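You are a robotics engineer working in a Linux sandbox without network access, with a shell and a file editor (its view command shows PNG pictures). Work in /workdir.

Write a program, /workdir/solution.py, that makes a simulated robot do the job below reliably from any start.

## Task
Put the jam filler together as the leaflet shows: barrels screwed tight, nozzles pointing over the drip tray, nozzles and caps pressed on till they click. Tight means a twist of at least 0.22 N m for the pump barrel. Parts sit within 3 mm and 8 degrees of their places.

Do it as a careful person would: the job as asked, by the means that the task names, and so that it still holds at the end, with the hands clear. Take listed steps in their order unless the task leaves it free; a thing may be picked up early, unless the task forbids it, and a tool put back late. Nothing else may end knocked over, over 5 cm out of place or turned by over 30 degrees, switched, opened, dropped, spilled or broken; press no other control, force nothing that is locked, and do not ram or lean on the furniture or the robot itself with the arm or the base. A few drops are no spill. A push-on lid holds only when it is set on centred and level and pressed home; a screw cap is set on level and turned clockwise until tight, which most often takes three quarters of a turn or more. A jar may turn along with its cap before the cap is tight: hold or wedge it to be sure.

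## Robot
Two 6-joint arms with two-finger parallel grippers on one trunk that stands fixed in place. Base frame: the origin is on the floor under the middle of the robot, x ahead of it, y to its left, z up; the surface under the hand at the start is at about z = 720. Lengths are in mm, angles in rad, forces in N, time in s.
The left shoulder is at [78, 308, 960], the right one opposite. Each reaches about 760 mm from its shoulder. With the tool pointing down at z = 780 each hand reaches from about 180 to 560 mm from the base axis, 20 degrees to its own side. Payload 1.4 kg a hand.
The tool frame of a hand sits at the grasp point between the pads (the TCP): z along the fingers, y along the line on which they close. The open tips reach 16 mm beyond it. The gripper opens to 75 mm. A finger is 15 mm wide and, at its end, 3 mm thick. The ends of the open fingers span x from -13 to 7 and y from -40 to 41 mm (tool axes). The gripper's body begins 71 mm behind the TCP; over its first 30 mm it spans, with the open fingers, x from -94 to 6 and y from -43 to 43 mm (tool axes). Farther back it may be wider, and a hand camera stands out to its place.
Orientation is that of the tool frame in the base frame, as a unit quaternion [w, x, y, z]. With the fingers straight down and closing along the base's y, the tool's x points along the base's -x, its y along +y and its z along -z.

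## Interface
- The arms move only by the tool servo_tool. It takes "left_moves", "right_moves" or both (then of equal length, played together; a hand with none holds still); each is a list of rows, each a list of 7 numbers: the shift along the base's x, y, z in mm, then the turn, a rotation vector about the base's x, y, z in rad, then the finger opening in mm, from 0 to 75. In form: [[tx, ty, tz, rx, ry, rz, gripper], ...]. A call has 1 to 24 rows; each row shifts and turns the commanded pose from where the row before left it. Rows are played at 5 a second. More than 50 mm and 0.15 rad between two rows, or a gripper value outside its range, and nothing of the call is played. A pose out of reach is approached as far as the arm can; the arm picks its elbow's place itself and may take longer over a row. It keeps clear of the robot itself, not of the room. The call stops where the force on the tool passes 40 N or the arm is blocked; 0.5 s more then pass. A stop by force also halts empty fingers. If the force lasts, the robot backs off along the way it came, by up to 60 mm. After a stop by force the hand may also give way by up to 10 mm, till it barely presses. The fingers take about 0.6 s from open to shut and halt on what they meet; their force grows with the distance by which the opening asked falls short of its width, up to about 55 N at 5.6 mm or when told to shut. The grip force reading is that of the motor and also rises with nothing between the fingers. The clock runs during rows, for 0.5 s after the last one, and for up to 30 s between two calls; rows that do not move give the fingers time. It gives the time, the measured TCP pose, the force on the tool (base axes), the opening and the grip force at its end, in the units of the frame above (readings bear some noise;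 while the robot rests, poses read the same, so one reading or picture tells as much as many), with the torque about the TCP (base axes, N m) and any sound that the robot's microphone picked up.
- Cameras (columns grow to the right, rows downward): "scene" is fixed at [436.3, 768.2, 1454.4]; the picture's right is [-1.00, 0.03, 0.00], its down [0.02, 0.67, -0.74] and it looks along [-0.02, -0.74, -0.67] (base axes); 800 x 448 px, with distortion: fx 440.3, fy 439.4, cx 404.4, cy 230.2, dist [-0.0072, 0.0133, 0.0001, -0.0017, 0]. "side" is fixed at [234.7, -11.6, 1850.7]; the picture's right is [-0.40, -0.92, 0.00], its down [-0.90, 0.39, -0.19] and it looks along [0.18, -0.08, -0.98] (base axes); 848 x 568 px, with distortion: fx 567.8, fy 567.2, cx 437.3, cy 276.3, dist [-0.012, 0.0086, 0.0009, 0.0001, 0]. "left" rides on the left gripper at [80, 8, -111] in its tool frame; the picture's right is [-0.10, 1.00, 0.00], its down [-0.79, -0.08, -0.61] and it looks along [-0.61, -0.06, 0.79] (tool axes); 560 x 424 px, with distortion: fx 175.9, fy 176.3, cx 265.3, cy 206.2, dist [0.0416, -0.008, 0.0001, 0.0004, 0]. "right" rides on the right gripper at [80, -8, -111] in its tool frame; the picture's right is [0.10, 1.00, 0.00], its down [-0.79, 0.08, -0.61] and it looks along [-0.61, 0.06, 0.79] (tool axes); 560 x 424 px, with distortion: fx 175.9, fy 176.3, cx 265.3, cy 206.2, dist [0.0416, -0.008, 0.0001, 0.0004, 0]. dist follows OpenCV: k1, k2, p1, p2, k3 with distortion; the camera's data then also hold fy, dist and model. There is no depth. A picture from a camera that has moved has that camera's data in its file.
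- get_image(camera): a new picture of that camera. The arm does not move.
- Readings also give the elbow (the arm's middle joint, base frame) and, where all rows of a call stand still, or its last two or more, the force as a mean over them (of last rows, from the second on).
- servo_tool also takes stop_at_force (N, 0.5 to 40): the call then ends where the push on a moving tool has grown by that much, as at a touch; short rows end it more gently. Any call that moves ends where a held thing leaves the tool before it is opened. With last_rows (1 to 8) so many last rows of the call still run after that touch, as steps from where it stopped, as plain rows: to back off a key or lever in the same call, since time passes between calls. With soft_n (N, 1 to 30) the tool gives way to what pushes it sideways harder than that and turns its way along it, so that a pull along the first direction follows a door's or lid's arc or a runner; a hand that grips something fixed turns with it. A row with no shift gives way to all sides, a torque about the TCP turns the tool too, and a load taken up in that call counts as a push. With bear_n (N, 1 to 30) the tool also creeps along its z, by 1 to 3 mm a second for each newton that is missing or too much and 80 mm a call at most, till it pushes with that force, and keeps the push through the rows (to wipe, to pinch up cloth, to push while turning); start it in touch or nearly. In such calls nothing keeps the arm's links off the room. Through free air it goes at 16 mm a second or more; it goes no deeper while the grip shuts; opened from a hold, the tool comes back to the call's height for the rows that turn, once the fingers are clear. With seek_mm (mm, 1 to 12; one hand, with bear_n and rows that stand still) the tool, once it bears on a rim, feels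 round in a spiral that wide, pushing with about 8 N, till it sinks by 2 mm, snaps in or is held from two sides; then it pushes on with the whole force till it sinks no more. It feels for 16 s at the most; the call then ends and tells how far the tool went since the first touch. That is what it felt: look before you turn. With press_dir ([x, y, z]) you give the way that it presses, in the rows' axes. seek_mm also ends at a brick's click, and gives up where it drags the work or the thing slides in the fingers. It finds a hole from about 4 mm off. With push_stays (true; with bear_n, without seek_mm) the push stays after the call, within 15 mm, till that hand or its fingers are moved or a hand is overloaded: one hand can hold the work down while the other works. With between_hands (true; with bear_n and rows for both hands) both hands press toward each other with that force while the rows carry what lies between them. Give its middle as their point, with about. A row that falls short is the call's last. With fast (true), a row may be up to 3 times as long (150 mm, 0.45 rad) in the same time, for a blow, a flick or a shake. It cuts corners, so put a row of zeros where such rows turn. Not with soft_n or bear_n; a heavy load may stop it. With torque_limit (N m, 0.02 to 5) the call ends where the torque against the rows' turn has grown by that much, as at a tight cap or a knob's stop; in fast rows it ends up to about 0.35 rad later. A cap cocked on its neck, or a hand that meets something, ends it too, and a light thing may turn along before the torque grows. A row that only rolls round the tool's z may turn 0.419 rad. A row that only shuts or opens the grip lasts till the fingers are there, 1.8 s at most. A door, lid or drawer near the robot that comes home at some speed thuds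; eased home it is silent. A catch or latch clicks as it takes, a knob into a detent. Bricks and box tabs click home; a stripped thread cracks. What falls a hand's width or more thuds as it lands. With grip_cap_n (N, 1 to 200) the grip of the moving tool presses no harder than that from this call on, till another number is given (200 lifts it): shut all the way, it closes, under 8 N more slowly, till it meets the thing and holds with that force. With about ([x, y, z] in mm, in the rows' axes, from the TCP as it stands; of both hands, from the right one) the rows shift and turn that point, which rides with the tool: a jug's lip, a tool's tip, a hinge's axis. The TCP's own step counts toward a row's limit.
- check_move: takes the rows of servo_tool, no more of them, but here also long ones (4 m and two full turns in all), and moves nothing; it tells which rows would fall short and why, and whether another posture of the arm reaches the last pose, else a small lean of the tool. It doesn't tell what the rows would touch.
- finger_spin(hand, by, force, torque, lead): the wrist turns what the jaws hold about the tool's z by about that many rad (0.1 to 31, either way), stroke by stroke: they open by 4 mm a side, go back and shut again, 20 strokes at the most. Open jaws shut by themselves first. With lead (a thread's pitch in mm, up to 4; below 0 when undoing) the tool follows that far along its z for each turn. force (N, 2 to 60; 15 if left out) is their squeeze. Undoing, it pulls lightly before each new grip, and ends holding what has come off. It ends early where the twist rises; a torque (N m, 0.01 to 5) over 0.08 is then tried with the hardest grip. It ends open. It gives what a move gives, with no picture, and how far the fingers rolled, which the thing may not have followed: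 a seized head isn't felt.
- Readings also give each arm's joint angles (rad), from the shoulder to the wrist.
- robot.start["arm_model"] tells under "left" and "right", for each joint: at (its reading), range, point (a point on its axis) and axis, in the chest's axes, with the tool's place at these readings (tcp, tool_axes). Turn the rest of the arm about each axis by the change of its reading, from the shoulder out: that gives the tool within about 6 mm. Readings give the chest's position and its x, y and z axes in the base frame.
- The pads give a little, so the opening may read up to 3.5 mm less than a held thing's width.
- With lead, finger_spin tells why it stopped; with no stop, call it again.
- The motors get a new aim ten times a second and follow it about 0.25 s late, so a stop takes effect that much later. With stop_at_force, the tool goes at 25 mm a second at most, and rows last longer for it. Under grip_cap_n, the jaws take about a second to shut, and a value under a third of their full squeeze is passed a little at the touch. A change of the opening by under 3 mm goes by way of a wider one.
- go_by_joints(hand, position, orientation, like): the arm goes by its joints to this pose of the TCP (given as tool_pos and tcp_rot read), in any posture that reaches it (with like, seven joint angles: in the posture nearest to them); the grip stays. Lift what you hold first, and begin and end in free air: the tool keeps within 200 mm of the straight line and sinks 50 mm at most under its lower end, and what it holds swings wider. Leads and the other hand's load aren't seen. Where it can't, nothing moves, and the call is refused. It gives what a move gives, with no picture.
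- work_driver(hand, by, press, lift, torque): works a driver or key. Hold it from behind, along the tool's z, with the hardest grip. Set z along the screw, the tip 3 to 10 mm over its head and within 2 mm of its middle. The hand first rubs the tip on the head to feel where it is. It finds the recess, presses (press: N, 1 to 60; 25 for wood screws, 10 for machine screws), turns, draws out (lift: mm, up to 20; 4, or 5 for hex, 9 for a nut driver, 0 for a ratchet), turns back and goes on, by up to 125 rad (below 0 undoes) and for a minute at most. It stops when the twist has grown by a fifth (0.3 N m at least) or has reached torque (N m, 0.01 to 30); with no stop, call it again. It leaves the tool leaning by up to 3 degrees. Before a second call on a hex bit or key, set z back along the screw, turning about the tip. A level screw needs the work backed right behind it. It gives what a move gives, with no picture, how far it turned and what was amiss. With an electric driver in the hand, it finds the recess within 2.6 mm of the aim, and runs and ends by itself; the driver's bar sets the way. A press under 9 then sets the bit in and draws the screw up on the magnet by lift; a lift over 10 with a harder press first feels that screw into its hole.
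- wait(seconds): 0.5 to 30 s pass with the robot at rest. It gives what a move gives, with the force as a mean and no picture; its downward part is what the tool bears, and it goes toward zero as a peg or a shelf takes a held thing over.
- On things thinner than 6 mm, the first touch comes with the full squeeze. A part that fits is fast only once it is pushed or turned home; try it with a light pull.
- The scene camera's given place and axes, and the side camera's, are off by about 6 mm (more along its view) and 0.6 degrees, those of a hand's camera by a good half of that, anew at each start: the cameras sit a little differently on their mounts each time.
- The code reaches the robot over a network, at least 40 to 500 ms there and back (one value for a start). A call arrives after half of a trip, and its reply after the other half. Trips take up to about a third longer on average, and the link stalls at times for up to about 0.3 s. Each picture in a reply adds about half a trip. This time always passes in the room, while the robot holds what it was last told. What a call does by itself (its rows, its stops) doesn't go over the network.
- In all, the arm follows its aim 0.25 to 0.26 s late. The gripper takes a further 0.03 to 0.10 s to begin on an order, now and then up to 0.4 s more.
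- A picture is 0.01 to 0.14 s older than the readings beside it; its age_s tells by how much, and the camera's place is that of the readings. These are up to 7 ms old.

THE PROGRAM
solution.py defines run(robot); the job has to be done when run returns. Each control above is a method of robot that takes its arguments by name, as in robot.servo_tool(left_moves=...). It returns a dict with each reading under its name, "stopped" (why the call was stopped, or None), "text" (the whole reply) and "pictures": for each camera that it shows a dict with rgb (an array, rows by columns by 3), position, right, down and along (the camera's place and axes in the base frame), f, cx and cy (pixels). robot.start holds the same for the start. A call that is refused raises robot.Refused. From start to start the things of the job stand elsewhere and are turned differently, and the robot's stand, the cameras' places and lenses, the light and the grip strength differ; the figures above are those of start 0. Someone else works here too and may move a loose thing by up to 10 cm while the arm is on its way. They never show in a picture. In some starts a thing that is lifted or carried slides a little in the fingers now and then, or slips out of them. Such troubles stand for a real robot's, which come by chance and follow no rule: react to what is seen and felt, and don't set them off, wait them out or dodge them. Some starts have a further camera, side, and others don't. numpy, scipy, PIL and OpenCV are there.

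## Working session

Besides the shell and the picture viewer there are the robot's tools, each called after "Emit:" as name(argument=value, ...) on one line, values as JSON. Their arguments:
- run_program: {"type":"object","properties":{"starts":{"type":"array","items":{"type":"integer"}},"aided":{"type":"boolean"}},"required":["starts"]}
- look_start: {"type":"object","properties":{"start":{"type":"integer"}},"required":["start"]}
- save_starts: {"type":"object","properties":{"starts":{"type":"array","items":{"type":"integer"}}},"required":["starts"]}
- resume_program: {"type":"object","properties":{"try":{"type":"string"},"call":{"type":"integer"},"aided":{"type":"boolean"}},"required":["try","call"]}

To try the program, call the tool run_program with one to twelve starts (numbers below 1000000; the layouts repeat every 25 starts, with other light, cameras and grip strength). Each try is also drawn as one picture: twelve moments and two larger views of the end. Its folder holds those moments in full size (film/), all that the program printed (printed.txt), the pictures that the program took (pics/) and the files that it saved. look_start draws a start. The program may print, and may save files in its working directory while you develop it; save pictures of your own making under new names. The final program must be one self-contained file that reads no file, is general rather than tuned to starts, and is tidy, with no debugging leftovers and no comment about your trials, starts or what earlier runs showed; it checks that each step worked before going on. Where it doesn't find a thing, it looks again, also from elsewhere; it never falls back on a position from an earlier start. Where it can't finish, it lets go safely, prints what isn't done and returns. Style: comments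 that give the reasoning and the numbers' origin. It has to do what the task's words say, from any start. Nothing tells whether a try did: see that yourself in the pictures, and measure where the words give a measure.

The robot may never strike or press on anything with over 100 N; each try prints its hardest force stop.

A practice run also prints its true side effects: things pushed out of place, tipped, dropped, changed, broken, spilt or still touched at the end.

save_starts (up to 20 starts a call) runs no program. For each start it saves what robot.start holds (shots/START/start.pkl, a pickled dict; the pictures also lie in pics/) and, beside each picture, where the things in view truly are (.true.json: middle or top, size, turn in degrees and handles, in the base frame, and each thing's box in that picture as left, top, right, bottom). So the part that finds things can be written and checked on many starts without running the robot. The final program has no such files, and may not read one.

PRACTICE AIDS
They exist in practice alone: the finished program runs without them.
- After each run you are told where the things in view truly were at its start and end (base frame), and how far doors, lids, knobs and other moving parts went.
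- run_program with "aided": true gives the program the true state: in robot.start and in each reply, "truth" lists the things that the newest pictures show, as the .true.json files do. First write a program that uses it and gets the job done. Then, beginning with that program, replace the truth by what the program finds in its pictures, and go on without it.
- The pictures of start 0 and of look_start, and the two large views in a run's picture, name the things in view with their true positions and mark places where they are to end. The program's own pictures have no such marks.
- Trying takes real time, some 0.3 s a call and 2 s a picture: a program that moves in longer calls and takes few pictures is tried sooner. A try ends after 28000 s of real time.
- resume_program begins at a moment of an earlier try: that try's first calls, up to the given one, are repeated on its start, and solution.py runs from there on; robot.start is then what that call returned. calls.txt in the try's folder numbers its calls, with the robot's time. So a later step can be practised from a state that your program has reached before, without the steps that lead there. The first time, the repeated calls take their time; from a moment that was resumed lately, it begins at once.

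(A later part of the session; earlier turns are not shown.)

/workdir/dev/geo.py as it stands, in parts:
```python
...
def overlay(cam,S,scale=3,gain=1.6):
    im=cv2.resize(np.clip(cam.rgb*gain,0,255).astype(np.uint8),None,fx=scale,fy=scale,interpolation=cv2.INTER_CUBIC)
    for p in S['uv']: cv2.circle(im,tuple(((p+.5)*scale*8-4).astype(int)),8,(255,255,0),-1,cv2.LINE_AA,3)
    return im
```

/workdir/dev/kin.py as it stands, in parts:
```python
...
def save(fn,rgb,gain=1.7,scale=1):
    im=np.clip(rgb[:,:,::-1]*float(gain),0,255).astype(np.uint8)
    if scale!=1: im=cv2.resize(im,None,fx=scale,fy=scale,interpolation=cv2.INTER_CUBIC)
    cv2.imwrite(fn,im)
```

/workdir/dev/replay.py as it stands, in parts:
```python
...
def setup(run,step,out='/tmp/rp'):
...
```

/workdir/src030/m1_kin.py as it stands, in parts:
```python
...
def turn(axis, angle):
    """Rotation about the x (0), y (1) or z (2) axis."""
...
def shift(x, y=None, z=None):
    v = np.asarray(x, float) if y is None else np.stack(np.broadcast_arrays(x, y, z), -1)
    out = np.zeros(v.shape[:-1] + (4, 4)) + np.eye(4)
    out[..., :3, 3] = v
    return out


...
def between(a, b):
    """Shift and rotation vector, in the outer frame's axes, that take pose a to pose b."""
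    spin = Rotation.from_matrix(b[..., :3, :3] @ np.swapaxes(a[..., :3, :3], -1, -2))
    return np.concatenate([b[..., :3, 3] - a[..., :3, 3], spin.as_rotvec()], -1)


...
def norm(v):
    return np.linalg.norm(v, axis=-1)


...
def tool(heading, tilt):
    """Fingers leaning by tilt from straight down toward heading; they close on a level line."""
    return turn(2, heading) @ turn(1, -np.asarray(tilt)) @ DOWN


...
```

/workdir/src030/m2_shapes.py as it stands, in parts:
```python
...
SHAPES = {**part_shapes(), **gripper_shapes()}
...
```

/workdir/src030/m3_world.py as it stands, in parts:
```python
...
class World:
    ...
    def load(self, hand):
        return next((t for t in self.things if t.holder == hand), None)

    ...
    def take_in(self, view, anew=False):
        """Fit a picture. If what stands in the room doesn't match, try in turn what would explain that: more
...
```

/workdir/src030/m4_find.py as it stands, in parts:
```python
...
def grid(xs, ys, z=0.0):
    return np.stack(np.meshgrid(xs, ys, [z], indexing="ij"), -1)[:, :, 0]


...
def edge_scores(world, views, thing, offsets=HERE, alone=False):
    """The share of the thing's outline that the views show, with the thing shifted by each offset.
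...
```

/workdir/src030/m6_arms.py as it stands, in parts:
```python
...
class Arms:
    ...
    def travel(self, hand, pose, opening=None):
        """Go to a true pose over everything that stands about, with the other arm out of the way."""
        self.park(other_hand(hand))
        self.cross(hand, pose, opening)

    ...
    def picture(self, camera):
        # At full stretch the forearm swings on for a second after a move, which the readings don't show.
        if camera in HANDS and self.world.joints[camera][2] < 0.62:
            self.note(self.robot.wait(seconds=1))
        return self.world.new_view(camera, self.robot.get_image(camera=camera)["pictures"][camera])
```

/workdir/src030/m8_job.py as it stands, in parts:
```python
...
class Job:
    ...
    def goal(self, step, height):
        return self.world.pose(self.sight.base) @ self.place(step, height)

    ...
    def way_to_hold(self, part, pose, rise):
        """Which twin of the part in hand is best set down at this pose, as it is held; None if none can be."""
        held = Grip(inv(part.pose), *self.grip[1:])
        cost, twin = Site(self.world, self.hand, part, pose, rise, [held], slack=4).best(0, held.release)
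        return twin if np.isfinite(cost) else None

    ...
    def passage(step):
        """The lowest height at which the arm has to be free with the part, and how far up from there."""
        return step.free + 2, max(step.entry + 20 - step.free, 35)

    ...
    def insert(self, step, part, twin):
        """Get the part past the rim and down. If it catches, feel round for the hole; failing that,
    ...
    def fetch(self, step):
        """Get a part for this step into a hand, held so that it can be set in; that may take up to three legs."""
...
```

```bash
cd /workdir; sed -n 215,496p src/m3_world.py
```

```text
    def tool(self, hand):
        """Where the tool truly is."""
        return self.frames(hand)[-1]

    def pose_at(self, hand, q):
        """Where the tool truly is at these joint readings."""
        return shift(self.errors[hand][STAND]) @ forward(hand, q + self.joint_error(hand, q))

    def joints_for(self, hand, pose):
        """The joint readings at which the tool truly has this pose, and their room to the limits."""
        q, room = inverse(hand, shift(-self.errors[hand][STAND]) @ pose)
        q = q - self.joint_error(hand, q)
        return q, np.minimum(room, np.minimum(np.minimum(q - JOINT_LOW, JOINT_HIGH - q).min(-1), q[..., 2] - 0.44))

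    def load(self, hand):
        return next((t for t in self.things if t.holder == hand), None)

    def robot_parts(self, hand):
        """The arm as things: the gripper held in the hand, the links standing in the room."""
        frames = self.frames(hand)
        return ([Thing(("finger", s), shift(0, s * self.width[hand] / 2, 0), hand) for s in (-1, 1)]
                + [Thing("palm", np.eye(4), hand), Thing("upper arm", frames[1]),
                   Thing("forearm", frames[2]), Thing("wrist", frames[3])])

    # ---- poses and their uncertainty

    def pose(self, thing):
        if thing is None:
            return np.eye(4)
        if isinstance(thing, str):
            return self.tool(thing)
        return self.pose(thing.holder) @ thing.pose

    def leverage(self, thing):
        """How each number in the filter moves this thing, hand or view (6 rows as in screws)."""
        out = np.zeros((6, len(self.cov)))
        if isinstance(thing, str):
            points, axes = joint_lines(thing, self.frames(thing))
            joints, slot = np.vstack([np.cross(points, axes).T, axes.T]), self.arm_slot[thing]
            out[:, slot[ZERO]] = out[:, slot[PLAY]] = joints
            out[:3, slot[STAND]] = np.eye(3)
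            out[:, slot[SAG]] = joints[:, 2:5] * self.levers(thing, self.joints[thing])
        elif isinstance(thing, View):
            if thing.slot is None:
                out = self.leverage(thing.hand)
                out[:, self.arm_slot[thing.hand][MOUNT]] = screws(thing.pose, self.tool(thing.hand)[:3, :3])
            else:
                out[:, thing.slot] = screws(thing.pose)
        elif thing is not None:
            out = self.leverage(thing.holder)
            if thing.slot is not None:
                out[:, thing.slot] = screws(self.pose(thing), self.pose(thing.holder)[:3, :3])
        return out

    def give_slot(self, item, spread=np.zeros(6), tied=None):
        """Enter a pose into the filter: tied (6 rows) to what is there, with that much more doubt."""
        tied = np.zeros((6, len(self.cov))) if tied is None else tied
        cross = tied @ self.cov
        if item.slot is None:
            item.slot = np.arange(6) + len(self.cov)
            self.cov, cross, tied = np.pad(self.cov, (0, 6)), np.pad(cross, ((0, 0), (0, 6))), np.pad(tied, ((0, 0), (0, 6)))
            self.posed.append(item)
        self.cov[item.slot], self.cov[:, item.slot] = cross, cross.T
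        self.cov[np.ix_(item.slot, item.slot)] = cross @ tied.T + np.diag(np.square(spread))

    def drop_slot(self, item):
        self.cov = np.delete(np.delete(self.cov, item.slot, 0), item.slot, 1)
        self.posed.remove(item)
        for other in self.posed:
            other.slot = other.slot - 6 * (other.slot > item.slot)
        item.slot = None

    def put(self, thing, holder, pose, spread):
        """Say where a thing is in a holder, and how well that is known."""
        thing.holder, thing.pose = holder, pose
        self.give_slot(thing, spread)
        if thing not in self.things:
            self.things.append(thing)
        return thing

    def forget(self, thing):
        self.lost[thing.kind] = self.pose(thing)
        self.things.remove(thing)
        self.drop_slot(thing)

    def doubt(self, thing, spread, pivot=None):
        """The thing may have shifted, and turned about its origin or a pivot, by that much in its holder."""
        spread = np.diag(np.asarray(spread, float))
        if pivot is not None:
            spread[:3, 3:] = np.cross(spread[3:, 3:], thing.pose[:3, 3] - pivot).T
        self.cov[np.ix_(thing.slot, thing.slot)] += spread @ spread.T

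    def hand_over(self, thing, holder):
        """The thing stays where it is, and goes with another holder from now on."""
        pose = self.pose(thing)
        tied = np.linalg.solve(screws(pose, self.pose(holder)[:3, :3]), self.leverage(thing) - self.leverage(holder))
        thing.holder, thing.pose = holder, inv(self.pose(holder)) @ pose
        self.give_slot(thing, tied=tied)

    def keep_view(self, view, camera=None):
        """Give a view a pose of its own, so that it can serve after the arms have moved on."""
        view.robot = [Thing(p.kind, self.pose(p)) for p in view.robot]
        self.give_slot(view, tied=np.linalg.solve(screws(view.pose), self.leverage(camera or view)))

    def correct(self, step, view):
        for hand in HANDS:
            self.errors[hand] += step[self.arm_slot[hand]]
        self.swell = self.swell + step[self.swell_slot]
        for item in self.posed:
            item.pose = stepped(item.pose, step[item.slot])
        if view.slot is None:
            view.pose = self.tool(view.hand) @ stepped(self.mount[view.hand], self.errors[view.hand][MOUNT])

    # ---- pictures

    def new_view(self, camera, picture):
        view = View(picture, camera if camera in HANDS else None)
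        if view.hand:
            self.read(camera, view.pose @ inv(self.mount[camera]))
            self.correct(np.zeros(len(self.cov)), view)
        view.robot = [part for hand in HANDS for part in self.robot_parts(hand)]
        self.cov[self.swell_slot, self.swell_slot] += 0.04 ** 2     # it changes with what lies behind the edge
        if not view.hand:
            if camera not in self.fixed:
                self.fixed[camera] = Thing("camera", view.pose)
                self.give_slot(self.fixed[camera], [6.0] * 3 + [0.011] * 3)     # the task's 6 mm and 0.6 degrees
            view.pose = self.fixed[camera].pose
            self.keep_view(view, self.fixed[camera])
        return view

    def hidden(self, eye, points, screens, but=None):
        """Which points the screens hide from the eye; but names, for each point, a thing that is not to count."""
        rays = (points - eye) / norm(points - eye)[:, None]
        hit = np.zeros(len(points), bool)
        for thing in screens:
            pose = self.pose(thing)
            middle, size = apply(pose, thing.shape.ball[0]), thing.shape.ball[1]
            far = norm(middle - eye)
            near = ~hit & ((size >= far) | (rays @ (middle - eye) > np.sqrt(max(far ** 2 - size ** 2, 0))))
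            if but is not None:
                near &= but != thing
            if near.any():
                back = inv(pose)
                hit[near] = thing.shape.hides(apply(back, eye), apply(back, points[near]))
        return hit

    def edges(self, view, things, alone=False):
        """The edge points of these things that the view should show, with the rest of the room there or not."""
        columns = []
        for i, thing in enumerate(things):
            pose = self.pose(thing)
            points, along, out, paint, weight, outer = thing.shape.outline(apply(inv(pose), view.pose[:3, 3]))
            points = points + self.swell[KINDS.index(thing.kind)] * outer[:, None] * out
            columns.append((np.full(len(points), i), apply(pose, points), along @ pose[:3, :3].T,
                            out @ pose[:3, :3].T, paint, weight, thing.shape.edges[:, 15], outer,
                            np.arange(len(points)),  #DEV
                            ))
        e = Edges(*(np.concatenate(c) for c in zip(*columns)))
        e = e.only((e.weight > 0) & view.project(e.point, 6)[1])
        # The gripper's solids are drawn generously and would hide its own edges.
        but = np.array([t if t in view.robot else None for t in things])[e.owner]
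        screens = things if alone else dict.fromkeys(things + self.things + view.robot)
        return e.only(~self.hidden(view.pose[:3, 3], e.point, screens, but)).seen_by(view)

    def fit(self, view, things=None, spreads=NARROW):
        """Update the filter so that the model's edges lie on the picture's, searching ever more narrowly.

        Returns for each thing how much edge should show (in lengths of 4 px) and the share found.
        """
        if things is None:
            things = self.things + [p for p in view.robot if view.hand and p.holder == view.hand]
        total = np.zeros(len(self.cov))
        for spread in spreads:
            e = self.edges(view, things)
            if len(e.point) < 5:
                return {thing: (0.0, 0.0) for thing in things}
            camera, push = self.leverage(view), np.hstack([e.gradient, np.cross(e.point, e.gradient)])
            slopes = np.zeros((len(push), len(self.cov)))
            for i in np.unique(e.owner):
                own = e.owner == i
                slopes[own] = push[own] @ (self.leverage(things[i]) - camera)
                slopes[own, self.swell_slot[KINDS.index(things[i].kind)]] = ((e.gradient * e.out).sum(1) * e.outer)[own]
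            used = np.flatnonzero(np.abs(slopes).max(0) > 1e-7)
            slopes, prior = slopes[:, used], self.cov[np.ix_(used, used)]
            # Nearer than 110 mm, the half millimetre by which the models are off outweighs the picture's noise.
            coarse = np.maximum(norm(e.gradient) / 1.6, 1)
            window = np.minimum(spread * coarse, np.sqrt(((slopes @ prior) * slopes).sum(1) * 3 + 0.8 * coarse ** 2))
            offset, steep = view.nearest_edges(e.uv, e.normal, e.paint, window)
            clear = steep ** 2 / (steep ** 2 + 0.05 ** 2)
            target, miss = offset + slopes @ total[used], offset
            for _ in range(4):
                weight = e.weight * clear / (1 + (miss / (0.7 * window)) ** 2) ** 2 / (EDGE_NOISE * coarse) ** 2
                info = slopes.T @ (slopes * weight[:, None])
                blend = np.eye(len(used)) + info @ prior
                pull = np.linalg.solve(blend, slopes.T @ (weight * target))
                miss = target - slopes @ (prior @ pull)
            step = self.cov[:, used] @ pull - total
            self.correct(step, view)
            total += step
        self.cov -= self.cov[:, used] @ np.linalg.solve(blend, info) @ self.cov[used]
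        self.cov = (self.cov + self.cov.T) / 2
        self.last = e, miss, steep, things  #DEV
        found = (np.abs(miss) < 0.8 * coarse) & (steep > 0.035)
        due, got = (np.bincount(e.owner, e.weight * k, len(things)) for k in (1, found))
        return {thing: (due[i], got[i] / max(due[i], 1e-6)) for i, thing in enumerate(things)}

    def aim(self, view):
        """A hand's camera may look several degrees off at first, too far for the edges to be matched:
        try turns of it, keep the one that puts the most spots on their colours, and feed it to the filter."""
        spots = {paint: np.vstack([np.zeros((0, 3))] + [apply(self.pose(t), t.shape.spots) for t in self.things
                                                       if t.shape.paint == paint and t.holder not in HANDS and t.kind != "rack"])
                 for paint in (RED, GREEN, BLUE)}
        eye, best = view.pose[:3, 3], np.zeros(3)
        for degrees, count, blur in ((1.5, 6, 2.5), (0.5, 3, 1.0)):
            steps = np.radians(degrees) * np.arange(-count, count + 1)
            turns = best + np.stack(np.meshgrid(steps, steps, steps), -1).reshape(-1, 3)
            back = Rotation.from_rotvec(turns).as_matrix()
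            score = -0.5 * (norm(turns) / 0.1) ** 2
            for paint, points in spots.items():
                if len(points):
                    score += view.colour(paint, view.project(eye + (points - eye) @ back)[0], blur).sum(1)
            best = turns[score.argmax()]
        # The turn found stands for shifts as well, so it is the spots' pixels that are measured.
        points = np.vstack(list(spots.values()))
        goal, seen = view.project(eye + (points - eye) @ Rotation.from_rotvec(best).as_matrix())
        total = np.zeros(len(self.cov))
        for _ in range(3):
            uv, still = view.project(points)
            pts, miss = points[seen & still], (goal - uv)[seen & still].ravel()
            gradient = view.gradient(pts).reshape(-1, 3)
            slopes = -np.hstack([gradient, np.cross(pts.repeat(2, 0), gradient)]) @ self.leverage(view)
            gain = self.cov @ slopes.T @ np.linalg.inv(slopes @ self.cov @ slopes.T + 36 * np.eye(len(miss)))
            step = gain @ (miss + slopes @ total) - total
            self.correct(step, view)
            total += step

    def snapshot(self):
        return (self.cov.copy(), {h: e.copy() for h, e in self.errors.items()}, self.swell,
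                [(item, item.pose) for item in self.posed])

    def restore(self, snapshot, view):
        cov, errors, self.swell, poses = snapshot
        self.cov, self.errors = cov.copy(), {h: e.copy() for h, e in errors.items()}
        for item, pose in poses:
            item.pose = pose
        self.correct(np.zeros(len(cov)), view)

    def family(self, fixture):
        return [t for t in self.things if fixture in (t, t.holder)]

    def take_in(self, view, anew=False):
        """Fit a picture. If what stands in the room doesn't match, try in turn what would explain that: more
        play in the joints or a fixture that has slid; an elbow that stands up to 0.06 rad higher than it reads,
        as it can at full stretch; and, with anew, a camera that looks several degrees off.
        Returns what fit does, or None (and learns nothing) where all that fails."""
        before, best = self.snapshot(), (0.5, None, self.snapshot())
        standing = [t for t in self.things if t.holder not in HANDS]
        astray = []
        for level in range(2 if not view.hand else 5 if anew else 4):
            self.restore(before, view)
            if level and view.hand:
                slot = self.arm_slot[view.hand][PLAY]
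                self.cov[slot, slot] += (0.02 if level == 4 else 0.012) ** 2
                self.errors[view.hand][PLAY][2] -= (0, 0, 0.03, 0.06, 0)[level]
                self.correct(np.zeros(len(self.cov)), view)
            for fixture in astray if level == 1 else ():
                self.doubt(fixture, [4, 4, 0, 0, 0, 0.02])
            if level == 4:
                self.aim(view)
            seen = self.fit(view, spreads=WIDE if level else NARROW)
            # No single thing is to decide, since it may have been moved; an empty picture passes.
            due, share = np.array([(min(seen[t][0], 40), seen[t][1]) for t in standing] + [(8, 0.6)]).T
            score = due @ share / due.sum()
            astray = [t for t in standing if t.kind in FIXTURES and doubtful(seen, self.family(t), 0.45, 40)]
            self.level = level  #DEV
            if score > 0.5 and not astray:
                return seen
            if score - 0.05 * level > best[0]:
                best = score - 0.05 * level, seen, self.snapshot()
        self.restore(best[2], view)
        self.level = 9  #DEV
        return best[1]
```

```bash
cd /workdir/dev; cat replay.py; cat t35.py; sed -n 1,200p rig.py
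```

```text
"""replay a recorded run through the current code, leniently"""
from droptest import *
import glob,calls
class End(Exception): pass
def sig(n,k):
    if n!='servo_tool': return n,k.get('camera')
    h='left' if 'left_moves' in k else 'right'
    return n,h,round(k[h+'_moves'][-1][6])==0,tuple(sorted(a for a in k if a in('bear_n','seek_mm','torque_limit','grip_cap_n')))
class Replay:
    Refused=End
    def __init__(s,run,n):
        s.dir=glob.glob(f'/workdir/runs/{run}*')[0]; s.L=calls.load(run); s.i=n
        pics=sorted((p for p in glob.glob(s.dir+'/pics/*.png') if not p.split('/')[-1].startswith('000')),key=lambda p:int(p.split('/')[-1].split('_')[0]))
        s.pic=dict(zip([i for i,l in enumerate(s.L) if l[0]=='get_image'],pics)); s.start=s.L[0][2]; s.last=s.L[n][2]; s.tap=None
    def __getattr__(s,name):
        def call(**k):
            want=sig(name,k); plain=lambda g:g[0] in('go_by_joints','wait') or g[0]=='servo_tool' and not g[3]
            j=s.i+1
            while j<len(s.L) and sig(*s.L[j][:2])!=want and (plain(sig(*s.L[j][:2])) or s.L[j][1].get('camera')=='scene') and not plain(want): j+=1
            if j>=len(s.L): raise End('end')
            if sig(*s.L[j][:2])!=want:
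                if plain(want): s.tap.n=s.i-1; return dict(s.last,stopped=None)
                raise End(f'diverged at {s.i}: {want}')
            if name=='get_image' and j>s.i+1: s.job.arms.note(next(s.L[m][2] for m in range(j-1,0,-1) if s.L[m][0]!='get_image'))
            s.i=j; s.tap.n=j-1; r=s.L[j][2]
            if name=='get_image':
                c=k['camera']; return dict(r,pictures={c:dict(r['pictures'][c],rgb=cv2.imread(s.pic[j])[:,:,::-1])})
            s.last=r; return r
        return call
def setup(run,step,out='/tmp/rp'):
    d=glob.glob(f'/workdir/runs/{run}*')[0]; os.makedirs(out,exist_ok=True); os.chdir(out)
    job,n,_=pickle.load(open(f'{d}/cp_{step}.pkl','rb')); R=Replay(run,n); R.job=job; job.arms.robot=R.tap=Tap(R,n); R.tap.truth=R.last.get('truth')
    for t in job.world.things: t.shape=SHAPES[t.kind]
    job.tried={s:[] for s in STEPS}; job.arms.__dict__.setdefault('drift',dict.fromkeys(HANDS,0.))
    if 'parking' not in job.world.__dict__: job.world.parking={h:parking(job.world,h,np.array([436,768,1454.])) for h in HANDS}
    job.fitted={STEPS[i]:p for i,p in enumerate(job.fitted.values())}
    job.world.__dict__.setdefault('lost',{})
    return job,R
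from replay import *
run,step=sys.argv[1],int(sys.argv[2]); job,R=setup(run,step)
try: job.carry_out(STEPS[step])
except End as e: print('end',e)
os.system('grep -v "   \\. " log.txt | cut -c1-200 | tail -'+sys.argv[3])
"""dev helpers for running on the robot: call log, checkpoints, truth"""
from util import *
from m8_job import *
import os,json
class Tap:
    def __init__(s,robot,n0=0):
        s.r=robot; s.start=robot.start; s.Refused=robot.Refused; s.n=n0; s.f=open('calls.pkl','wb'); s.truth=robot.start.get('truth'); s.t=open('log.txt','w',buffering=1)
        pickle.dump(('start',{},s.slim(robot.start)),s.f)
    def slim(s,r):
        r=dict(r); r['pictures']={c:{k:v for k,v in p.items() if k!='rgb'} for c,p in r.get('pictures',{}).items()}; return r
    def __getattr__(s,name):
        def call(**k):
            r=getattr(s.r,name)(**k); s.n+=1; pickle.dump((name,k,s.slim(r)),s.f); s.f.flush()
            if r.get('truth'):
                s.truth=r['truth']
            if r.get('stopped') and 'torque grew' not in r['stopped']: s.log('   stop',r['stopped'][:90])
            if r.get('heard','snap')!='snap': s.log('   heard',r['heard'])
            return r
        return call
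    def moved(s,h,way,before,read,r,opt):
        with open('moves.pkl','ab') as f: pickle.dump((s.n,h,way,before,read,r['time_s'],r[h+'_ft_force'],r['stopped'],opt,r[h+'_width']),f)
    def checkpoint(s,job,name,**extra):
        A=job.arms; A.robot=None; A.__dict__.pop('view',None); rp=A.reply; A.reply=s.slim(rp); A.world.__dict__.pop('last',None)
        pickle.dump((job,s.n,extra),open(f'cp_{name}.pkl','wb')); A.robot=s; A.reply=rp; s.log('== cp',name)
    def keep(s,w,views,kind,core=None):
        import copy
        if os.getcwd().startswith('/tmp/rp'): return
        last=w.__dict__.pop('last',None); K=[(v,v.maps,v.image) for v in views]
        for v in views: v.maps={}; v.image=v.image.astype(np.float16)
        pickle.dump((w,views,s.truth,kind,core),open(f'hunt_{s.n}_{kind}_{int(core is not None)}.pkl','wb'))
        for v,m,i in K: v.maps,v.image=m,i
    def true(s,kind,T):
        mid=apply(T,SHAPES[kind].ball[0]); C=[t for t in s.truth or [] if NAME.get(t['name'])==kind and norm(np.array(t['centre'])-mid)<30]
        if not C: return ''
        t=min(C,key=lambda t:norm(np.array(t['centre'])-mid)); return f"d{(np.array(t['centre'])-mid)[:2]} z{t['foot_top_z'][0]-720:.0f} tilt{t['tilt']}"
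    def trouble(s,t,kind):
        s.log('TROUBLE',t,[(x['centre'],x['foot_top_z'],x['tilt']) for x in s.truth or [] if NAME.get(x['name'])==kind])
    def log(s,*a): print(s.n,*a,file=s.t)
def sounds(r):
    import re
    return [l[:110].replace('the commanded pose is now the measured one','').replace('tool went since the first touch','went') for l in r['text'].split('\n') if not re.match(r'(time_s|left|right|chest|truth|stopped)',l) and l.strip()]
def restore(robot,path):
    job,n,extra=pickle.load(open(path,'rb')); job.arms.robot=Tap(robot,n)
    for t in job.world.things: t.shape=SHAPES[t.kind]
    return job,extra
LOOSE=[8,8,.3,.003,.003,.08]
def truth_init(A):
    w=A.world; R=A.robot
    for h in HANDS: A.follow(h,[inverse(h,shift(0,0,0)@park_pose(h))[0]])
    V=[]; tr={}
    for t in R.start['truth']: tr[t['name'],tuple(t['centre'])]=t
    for c in ('scene','side'):
        if c in R.start['pictures']:
            V.append(A.picture(c))
            for t in R.truth: tr[t['name'],tuple(t['centre'])]=t
    T=candidates(w,V,'base',(400,650,-200,250),1)[0][1]; b=np.round((T[:2,3]-(15,0))/50)*50+(15,0)
    base=w.put(Thing('base',None),None,on_table(*b),[4,4,.3,.002,.002,.02]); w.things.append(Thing('room',np.eye(4),base))
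    tp=true_poses(tr.values()); noz=[T for k,T in tp if k=='nozzle']; hop=[T for k,T in tp if k=='hopper']
    Rk=on_table(*hop[0][:2,3],yaw_of(noz[0])); w.put(Thing('rack',None),None,Rk,[2,2,.3,.002,.002,.02])
    tp=[x for x in tp if x[0]!='nozzle']+[('nozzle',Rk@shift(*a,10)) for a in NOZZLE_HOLDERS]
    for k,T in tp: w.put(Thing(k,None),None,T,[1,1,.3,.003,.003,.02])
    for v in V:
        w.fit(v,spreads=(8,5,3,2,1.3,.9)); w.drop_slot(v)
    for h,p,hd,tl in (('left',(340,330,960),0,-.1),('left',(440,400,925),.35,.15),('left',(450,130,920),-.3,.2),('left',None,0,0),('right',(340,-280,960),0,-.1),('right',(430,-110,935),.35,.15),('right',(420,-340,930),-.3,.1)):
        if p is None: A.park(h); continue
        A.follow(h,[inverse(h,shift(p)@tool(hd,tl))[0]]); s=A.look(h); R.log('survey',h,bool(s))
    return base
def rel_truth(A,kind,near):
    """true pose of the thing of this kind nearest to a point"""
    C=[t for t in A.robot.truth if NAME[t['name']]==kind]
    if not C: return 'not in view'
    t=min(C,key=lambda t:norm(np.array(t['centre'])-near)); return f"c{t['centre']} z{t['foot_top_z']} yaw{t['yaw']} tilt{t['tilt']}"
```

```bash
cd /workdir/dev; cat util.py | head -60; cat > t60.py <<'E'
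from replay import *
job,R=setup('030_start222',14)
step=STEPS[14]
S=job.sight; w=job.world
part=job.fetch(step)
print('held',between(np.eye(4),part.pose))
lowest,rise=job.passage(step)
twin=job.way_to_hold(part,job.goal(step,lowest),rise)
job.arms.travel(job.hand, job.goal(step, step.entry + 22) @ twin @ inv(part.pose))
view=job.arms.picture(job.hand); seen=w.take_in(view); print(seen[part], R.i)
pickle.dump((w,view,seen,part),open('/tmp/h222.pkl','wb'))
draw(w,view,'/tmp/a.png') if 'draw' in globals() else None
E
export OMP_NUM_THREADS=1 OPENBLAS_NUM_THREADS=1; python t60.py
```

```text
import sys; sys.path.insert(0,'/workdir/src')
from m4_find import *
import pickle,time
np.set_printoptions(precision=1,suppress=True,linewidth=170)
NAME={'drip tray':'tray','pump valve':'valve','seal ring':'ring','piston':'piston','push bar':'bar','jam hopper':'hopper','follower plate':'follower','hopper lid':'lid','pump barrel':'barrel','piston cap':'cap','filling nozzle':'nozzle'}
def true_poses(truth):
    out=[]
    for t in truth:
        k=NAME[t['name']]; c=t['centre']; T=shift(c[0],c[1],t['foot_top_z'][0])@turn(2,np.radians(t['yaw']))
        if k=='nozzle': T=T@turn(2,np.pi/2)@shift(26.5,0,0)
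        out.append((k,T))
    return out
def reading_pose(r,h):
    w,x,y,z=r[h+'_tcp_rot']; T=shift(r[h+'_tool_pos']); T[:3,:3]=Rotation.from_quat([x,y,z,w]).as_matrix(); return T
def overlay(w,view,scale=2,box=None,gain=None):
    e,miss,steep,things=w.last
    im=np.clip(view.rgb*(gain or 135/np.median(view.rgb)),0,255).astype(np.uint8)
    im=cv2.resize(im,None,fx=scale,fy=scale,interpolation=cv2.INTER_CUBIC)
    for p,m,s in zip(e.uv,miss,steep):
        cv2.circle(im,tuple(((p+.5)*scale*8-4).astype(int)),9,(0,255,0) if abs(m)<.8 and s>.035 else (255,0,255),-1,cv2.LINE_AA,3)
    if box: im=im[box[1]*scale:box[3]*scale,box[0]*scale:box[2]*scale]
    return im
def save(fn,ims,cols=2):
    if not isinstance(ims,list): ims=[ims]; cols=1
    H=max(i.shape[0] for i in ims);W=max(i.shape[1] for i in ims)
    ims=[np.pad(i,((0,H-i.shape[0]),(0,W-i.shape[1]),(0,0))) for i in ims]; ims+=[ims[0]*0]*(-len(ims)%cols)
    cv2.imwrite(fn,np.vstack([np.hstack(ims[i:i+cols]) for i in range(0,len(ims),cols)])[:,:,::-1])
class EdgeStats:
    """regress edge offsets on the two face normals, per edge group"""
    def __init__(s): s.D={}
    def add(s,w,v,maxd=330):
        e,miss,steep,things=w.last; idx=e.columns[8]
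        lum=lookup(v.image,e.uv-e.normal*1.2).mean(1)-lookup(v.image,e.uv+e.normal*1.2).mean(1)
        for i,t in enumerate(things):
            T=w.pose(t); R=T[:3,:3]; eye=apply(inv(T),v.pose[:3,3])
            for k in np.flatnonzero((e.owner==i)&(norm(e.point-v.pose[:3,3])<maxd)):
                row=t.shape.edges[idx[k]]; f1,f2=row[6:9],row[9:12]; g=e.gradient[k]@R; s_=eye-row[:3]
                cr=row[14]==0 and s_@f1>0 and s_@f2>0
                s.D.setdefault((str(t.kind if isinstance(t.kind,str) else t.kind[0]),t.shape.labels[idx[k]].split(' [')[0],'cr' if cr else 'si'),[]).append((miss[k],steep[k],e.weight[k],g@f1,g@f2,norm(g),lum[k],row[14]))
    def report(s,only=None):
        for key in sorted(s.D):
            if only and key[0] not in only: continue
            A=np.array(s.D[key]); m,st,wt=A[:,:3].T
            if wt.sum()<12: continue
            X=A[:,3:5] if A[0,7]==0 and key[2]=='cr' else A[:,3:6] if A[0,7]==0 else A[:,5:6]; x=np.zeros(X.shape[1]); ok=st>.03
            for _ in range(8):
                r=m-X@x; W=wt*ok/(1+(r/.6)**2)**2; x=np.linalg.solve(X.T@(X*W[:,None])+np.eye(len(x))*2,X.T@(W*m))
            print(f"{key[0]:8}{key[1]:22}{key[2]} n{wt.sum():5.0f} hit {np.average(ok&(abs(m)<.8),weights=wt):.2f}>{np.average(ok&(abs(r)<.8),weights=wt):.2f} med {np.median(abs(r[ok])) if ok.any() else 9:.2f} st {np.median(st):.2f} lum {np.median(A[:,6]):+.2f}/{np.mean(A[:,6]>0):.1f} fix",np.array2string(x,precision=1))
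def ortho(v,z,x0,x1,y0,y1,res):
    xs=np.arange(x1,x0,-res);ys=np.arange(y1,y0,-res)
    X=np.stack([xs[:,None]+0*ys[None],ys[None]+0*xs[:,None],np.full((len(xs),len(ys)),float(z))],-1)
    im=np.clip(lookup(v.image,v.project(X)[0])*130,0,255).astype(np.uint8).copy()
    for x in range(-(-x0//100)*100,x1,100): cv2.line(im,(0,int((x1-x)/res)),(8,int((x1-x)/res)),(255,255,0)); cv2.putText(im,str(x),(10,int((x1-x)/res)+4),0,.35,(255,255,0))
    for y in range(-(-y0//100)*100,y1,100): cv2.line(im,(int((y1-y)/res),0),(int((y1-y)/res),8),(255,255,0)); cv2.putText(im,str(y//100),(int((y1-y)/res)-6,20),0,.35,(255,255,0))
    return im
def crop(w,v,point,thing=None,half=40,k=3):
    uv,ok=v.project(np.array(point,float)); im=np.clip(v.rgb*(135/np.median(v.rgb)),0,255).astype(np.uint8)
    if not ok: return np.zeros((2*half*k,2*half*k,3),np.uint8)
    c=uv.astype(int); im=np.pad(im,((half,half),(half,half),(0,0)))[c[1]:c[1]+2*half,c[0]:c[0]+2*half]
    im=cv2.resize(im,None,fx=k,fy=k,interpolation=cv2.INTER_CUBIC)
held [91.3 44.1 70.8 -0.  -2.2  0. ]
(np.float64(62.75573333384252), np.float64(0.17506908087433642)) 849
```

```bash
cd /workdir/dev; cat > t61.py <<'E'
from replay import *
w,view,seen,part=pickle.load(open('/tmp/h222.pkl','rb'))
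for t in w.things: t.shape=SHAPES[t.kind]
ims=[overlay(w,view,2)]
old=part.pose
print('now',edge_scores(w,[view],part)[0])
steps = np.arange(-12, 13) * 1.5
slides = grid(steps, steps).reshape(-1, 3)[:, (0, 2, 1)]
offsets = slides @ w.tool(part.holder)[:3, :3].T
for pitch in range(-24,25,2):
    part.pose = shift(FINGERTIPS) @ turn(1, np.radians(pitch)) @ shift(-FINGERTIPS) @ old
    sc=edge_scores(w,[view],part,offsets)
    print(pitch, round(sc.max(),2), slides[sc.argmax()])
save('/tmp/a.png',ims[0])
E
export OMP_NUM_THREADS=1 OPENBLAS_NUM_THREADS=1; python t61.py; grep -n '"hopper"' ../src/m2_shapes.py
```

```text
now 0.16502197436552551
-24 0.22 [ -4.5   0.  -16.5]
-22 0.24 [ -4.5   0.  -16.5]
-20 0.23 [ -4.5   0.  -15. ]
-18 0.24 [ -4.5   0.  -16.5]
-16 0.22 [-9.   0.   4.5]
-14 0.22 [ 18.   0. -15.]
-12 0.24 [ 18.   0. -15.]
-10 0.26 [-3.   0.   4.5]
-8 0.27 [-3.  0.  3.]
-6 0.29 [-4.5  0.   6. ]
-4 0.31 [-6.  0.  6.]
-2 0.26 [-3.  0.  3.]
0 0.28 [-1.5  0.   6. ]
2 0.28 [-1.5  0.   6. ]
4 0.29 [1.5 0.  6. ]
6 0.27 [1.5 0.  9. ]
8 0.25 [3. 0. 9.]
10 0.26 [4.5 0.  9. ]
12 0.25 [ 4.5  0.  10.5]
14 0.26 [ 6.  0. 12.]
16 0.25 [-15.   0. -18.]
18 0.24 [-13.5   0.  -16.5]
20 0.27 [-10.5   0.  -18. ]
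22 0.28 [-12.   0. -18.]
24 0.28 [-18.   0. -12.]
255:    s = shapes["hopper"] = Shape()
319:ROUND = ("valve", "ring", "barrel", "piston", "cap", "hopper", "follower", "lid")
322:         **dict.fromkeys(("cap", "hopper", "bar", "tray"), [np.pi / 2])}
```

View /tmp/a.png

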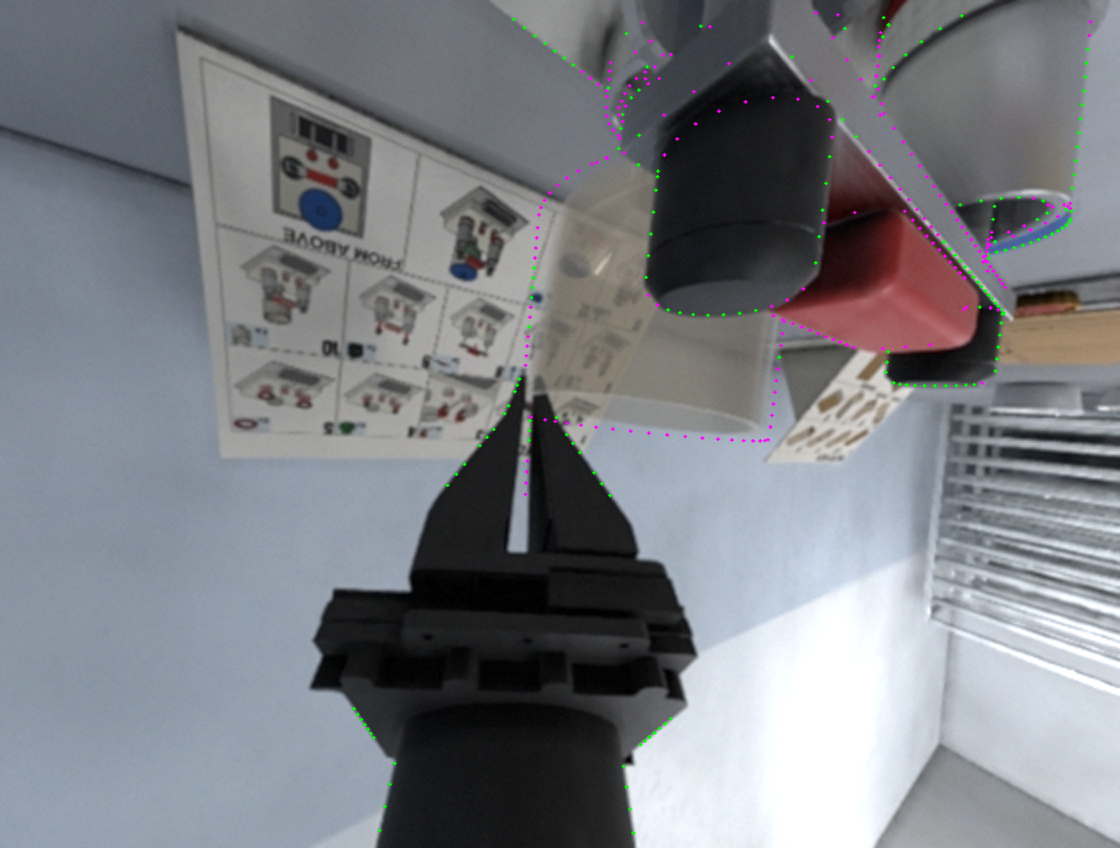

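```bash
cd /workdir/dev; cat t53.py; sed -n 245,322p ../src/m2_shapes.py; ls ../runs/030_start215 | head -50; cat calls.py
```

```text
from replay import *
import m7_sight,m4_find
job,R=setup(sys.argv[1],0)
orig=m7_sight.candidates
def cand(world,views,kind,area,count):
    if kind=='cap':
        for pose,c in by_colour(world,views,kind,area,14): print(pose[:2,3],'colour %.2f'%c,'edges %.2f'%refine(world,views,Thing(kind,pose),9)[0],overlaps(world,Thing(kind,pose)))
        p=np.array([[510,431,731.]]); print([(v.hand,bool(v.project(p)[1][0]),bool(world.hidden(v.pose[:3,3],p,world.things+v.robot)[0]),v.colour(DARK,v.project(p)[0]).round(2)[0]) for v in views])
        raise SystemExit
    return orig(world,views,kind,area,count)
m7_sight.candidates=cand
job.carry_out(STEPS[0])
    s.box(STEEL, (-75, 75), (-10.8, 10.8), (0, 8), "foot", trust=0.4)
    s.box(RED, (-29.6, 29.6), (-10.2, 10.2), (8, 24), "top foot", radius=1)
    for x in (-60, 60):
        s.rim(LIGHT, 4.8, 8.2, out=-1, at=(x, 0), crease=1)
    s.spots = np.array([(x, y, 16.0) for x in (-24, -8, 8, 24) for y in (-5, 5)])

    s = shapes["cap"] = Shape(DARK)
    s.tube(DARK, 11.3, 0, 21.5, radius=3)
    s.spots = circle(5, 11, 5)

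    s = shapes["hopper"] = Shape()
    s.tube(STEEL, 16.2, 0, 18.5, show="side foot")
    s.tube(STEEL, 24, 23, 33, show="")
    s.tube(STEEL, 35, 31, 42, show="")
    s.flanks(STEEL, (0, 0, 18.5), (0, 0, 41.5), 16.2, 45)
    s.tube(STEEL, 45, 41.5, 118, 42.5, crease=0.3)

    s = shapes["follower"] = Shape(GREEN)
    s.tube(GREEN, 40.3, 0, 4.3, show="top foot")
    s.tube(GREEN, 4.9, 4, 43, show="side", trust=0.3)
    s.tube(GREEN, 8.4, 43, 59.6, radius=1.5)
    s.spots = circle(33, 2, 12)

    s = shapes["lid"] = Shape(BLUE)
    s.tube(BLUE, 38.2, 0, 7, show="foot")
    s.tube(BLUE, 47.7, 7, 11.5, show="top foot")
    s.tube(BLUE, 9.3, 11.5, 32, show="top side", trust=0.3)
    s.spots = circle(40, 9, 12)
    return shapes


# A finger, by levels along the tool's z: (z, how far it reaches back in x, its thickness).
# Its front is flat at x = 7 and its pad lies at half the opening.
FINGER = ((16, -6, 2.5), (14, -6.7, 2.5), (-2, -20.1, 4.3), (-20, -33.5, 9), (-34, -55, 15.3), (-58, -90, 25))


def gripper_shapes():
    shapes = {}
    for sign in (-1, 1):
        s = shapes["finger", sign] = Shape(DARK)
        for levels in (FINGER[:4], FINGER[3:]):
            s.hull([(x, sign * y, z) for z, back, thick in levels
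                    for x in (8.5, back - 2) for y in (-1.3, thick + 2)])
        outer = [(7, sign * y, z) for y, z in ((2.0, 14), (4.8, -4), (8.3, -18), (15.3, -34), (21.8, -50))]
        inner = [(back, 0, z) for z, back, _ in FINGER[1:4]]
        for a, b in zip(outer, outer[1:]):
            s.line(DARK, a, b, ((1, 0, 0), (0, sign, 0.3)))
        for a, b in zip(inner, inner[1:]):
            s.line(DARK, a, b, ((0, -sign, 0), (-0.7, 0, 0.7)))
    s = shapes["palm"] = Shape(DARK)
    s.box(DARK, (-94, 9), (-48, 48), (-90, -58))
    s.tube(DARK, 32, -190, -85, at=(-44, 0), show="")
    s.flanks(DARK, (-44, 0, -88), (-44, 0, -108), 28.17)
    for sign in (-1, 1):
        s.line(DARK, (-20, sign * 36.8, -85), (-55, sign * 36.8, -85), (-UP, (0, sign, 0)))

    # The links, in the frames of their joints, only as things in the way.
    s = shapes["upper arm"] = Shape()
    s.box(STEEL, (-45, 45), (-55, 55), (-45, UPPER + 45))
    s = shapes["forearm"] = Shape()
    s.box(STEEL, (-40, FORE[0] + 35), (-45, 45), (10, 100))
    s = shapes["wrist"] = Shape()
    s.box(STEEL, (-40, 100), (-40, 40), (-WRIST - 35, 35))
    s = shapes["trunk"] = Shape()           # the slab, its post and the arms' feet, with 10 mm to spare
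    s.box(STEEL, (-88, 173), (-445, 445), (785, 866))
    s.tube(STEEL, 70, 0, 1300, show="")
    for hand in HANDS:
        s.tube(STEEL, 60, 860, 1000, at=shoulder(hand)[:2], show="")
    return shapes


SHAPES = {**part_shapes(), **gripper_shapes()}
KINDS = list(SHAPES)
FIXTURES = ("base", "rack")
ROUND = ("valve", "ring", "barrel", "piston", "cap", "hopper", "follower", "lid")
# How far a thing is rolled about its x when it rests on its side, as follows from its outline.
LYING = {"valve": [2.0], "barrel": [1.616], "piston": [1.718], "nozzle": [np.pi / 2, -np.pi / 2],
         **dict.fromkeys(("cap", "hopper", "bar", "tray"), [np.pi / 2])}
calls.pkl
calls.txt
cp_0.pkl
cp_1.pkl
cp_2.pkl
cp_3.pkl
film
film.png
hunt_103_cap_1.pkl
hunt_319_valve_0.pkl
hunt_334_valve_0.pkl
hunt_373_valve_0.pkl
hunt_389_valve_0.pkl
hunt_395_valve_1.pkl
hunt_441_valve_0.pkl
hunt_445_cap_0.pkl
hunt_445_valve_1.pkl
hunt_451_cap_1.pkl
hunt_92_cap_0.pkl
hunt_96_cap_1.pkl
log.txt
moves.pkl
pics
printed.txt
solution.py
import pickle,sys,glob,numpy as np
def load(run):
    f=open(glob.glob(f'/workdir/runs/{run}*')[0]+'/calls.pkl','rb'); L=[]
    try:
        while 1: L.append(pickle.load(f))
    except Exception: pass
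    return L
if __name__=='__main__':
    L=load(sys.argv[1])
    for i in range(int(sys.argv[2]),int(sys.argv[3]) if len(sys.argv)>3 else (0 if int(sys.argv[2])<0 else len(L))):
        n,k,r=L[i]; h='left' if 'left_moves' in k or k.get('hand')=='left' else 'right'
        if n=='get_image': print(i,n,k['camera']); continue
        m=np.array(k.get(h+'_moves',[[0]*7]))
        print(i,n[:5],h[0],len(m),m[:,:6].sum(0).round(1),m[-1,6],{a:b for a,b in k.items() if 'moves' not in a and n=='servo_tool'},'t',r['time_s'],r[h+'_tool_pos'],'F',r[h+'_ft_force'],'M',r[h+'_torque'],'w',r[h+'_width'],r[h+'_grasp_force'],(r['stopped'] or '')[:110],r.get('heard',''))
```

```bash
cd /workdir/dev; cat > t62.py <<'E'
"""end positions of hopper, follower and lid, relative to the barrels"""
import calls,sys,glob,numpy as np
np.set_printoptions(precision=1,suppress=True,linewidth=170)
A=[]
for d in sorted(sum((glob.glob(f'/workdir/runs/{r}_*') for r in sys.argv[1:]),[])):
    L=calls.load(d.split('/')[-1]); last={}
    for n,k,r in L:
        T=r.get('truth') or []
        for name in set(t['name'] for t in T):
            C=[t for t in T if t['name']==name]
            if len(C)>=len(last.get(name,[])): last[name]=C
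    if last['hopper lid'][0]['centre'][2]<880: continue
    b=np.array([t['centre'][:2] for t in last['pump barrel']],float); b=b[np.argsort(b[:,1])]; u=b[1]-b[0]; u/=np.linalg.norm(u); ex=np.array([u[1],-u[0]])
    row=[]
    for nm in ('jam hopper','follower plate','hopper lid'):
        c=np.array(last[nm][0]['centre'][:2])-b.mean(0); row+=[c@ex-72,c@u,last[nm][0]['tilt']]
    c=np.array(last['drip tray'][0]['centre'][:2])-b.mean(0); row+=[c@ex+89,c@u]
    c=np.array(last['push bar'][0]['centre'][:2])-b.mean(0); row+=[c@ex,c@u]
    print(d[-12:],np.array(row),[t['yaw'] for t in last['filling nozzle']],round(np.degrees(np.arctan2(ex[1],ex[0])))); A.append(row)
print(np.mean(A,0))
E
python t62.py 030 029 027; python - <<'E'
import sys; sys.path.insert(0,'/workdir/dev')
import calls
L=calls.load('030_start222'); print(L[-3][2]['truth'][:3])
E
```

```text
027_start179 [ 1.5  0.4  0.   3.5  0.4  0.   1.5 -0.6  0.   0.5 -0.3 -0.5  0. ] [-90.0] 0
027_start183 [ 1.  0.  0.  3.  0.  0.  2. -1.  0. -1.  1.  0.  1.] [-91.0] 0
29_start1003 [ 0.  0.  0.  1.  0.  0. -1.  1.  0.  1.  0.  1.  0.] [-90.0] 0
030_start202 [ 1.  0.  0.  2.  2.  0.  0.  0.  0.  1.  0. -1.  0.] [-90.0] 0
030_start205 [0. 0. 0. 1. 0. 0. 0. 0. 0. 0. 0. 1. 0.] [-90.0, -89.0] 0
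030_start208 [ 2.  0.  0.  1. -1.  0.  2.  1.  0.  0.  1.  0.  0.] [-89.0] 0
030_start209 [ 1.  1.  0.  3.  0.  0.  0.  2.  0.  0. -1.  1.  1.] [-90.0] 0
030_start211 [ 0.  0.  0.  0.  1.  0. -1.  0.  0.  1.  1.  0.  0.] [-90.0, -89.0] 0
030_start214 [ 1.  0.  0.  2.  0.  0.  2.  0.  0.  1. -1.  0. -1.] [-91.0] 0
030_start216 [1. 1. 0. 3. 0. 0. 1. 0. 0. 0. 1. 1. 0.] [-96.0] 0
030_start218 [2. 0. 0. 3. 2. 0. 2. 1. 0. 1. 1. 0. 0.] [-90.0] 0
030_start219 [ 0.  0.  0.  2. -1.  0.  1. -1.  0. -1.  1.  1.  0.] [-90.0] 0
030_start222 [ 1.  0.  0.  1. -3.  0.  2.  0.  0. -1.  0.  0.  1.] [-89.0] 0
030_start224 [1. 0. 0. 2. 1. 0. 1. 1. 0. 1. 1. 1. 0.] [-89.0] 0
[0.9 0.2 0.  2.  0.1 0.  0.9 0.2 0.  0.2 0.3 0.3 0.1]
[{'name': 'drip tray', 'centre': [475.0, 50.0, 740.0], 'size': [110.0, 50.0, 18.0], 'yaw': -90.0, 'tilt': 0, 'foot_top_z': [731.0, 749.0]}, {'name': 'pump valve', 'centre': [565.0, -9.0, 775.0], 'size': [23.0, 23.0, 20.0], 'yaw': -144.0, 'tilt': 0, 'foot_top_z': [765.0, 785.0]}, {'name': 'seal ring', 'centre': [565.0, -9.0, 769.0], 'size': [46.0, 46.0, 8.0], 'yaw': -111.0, 'tilt': 0, 'foot_top_z': [765.0, 773.0]}]
```

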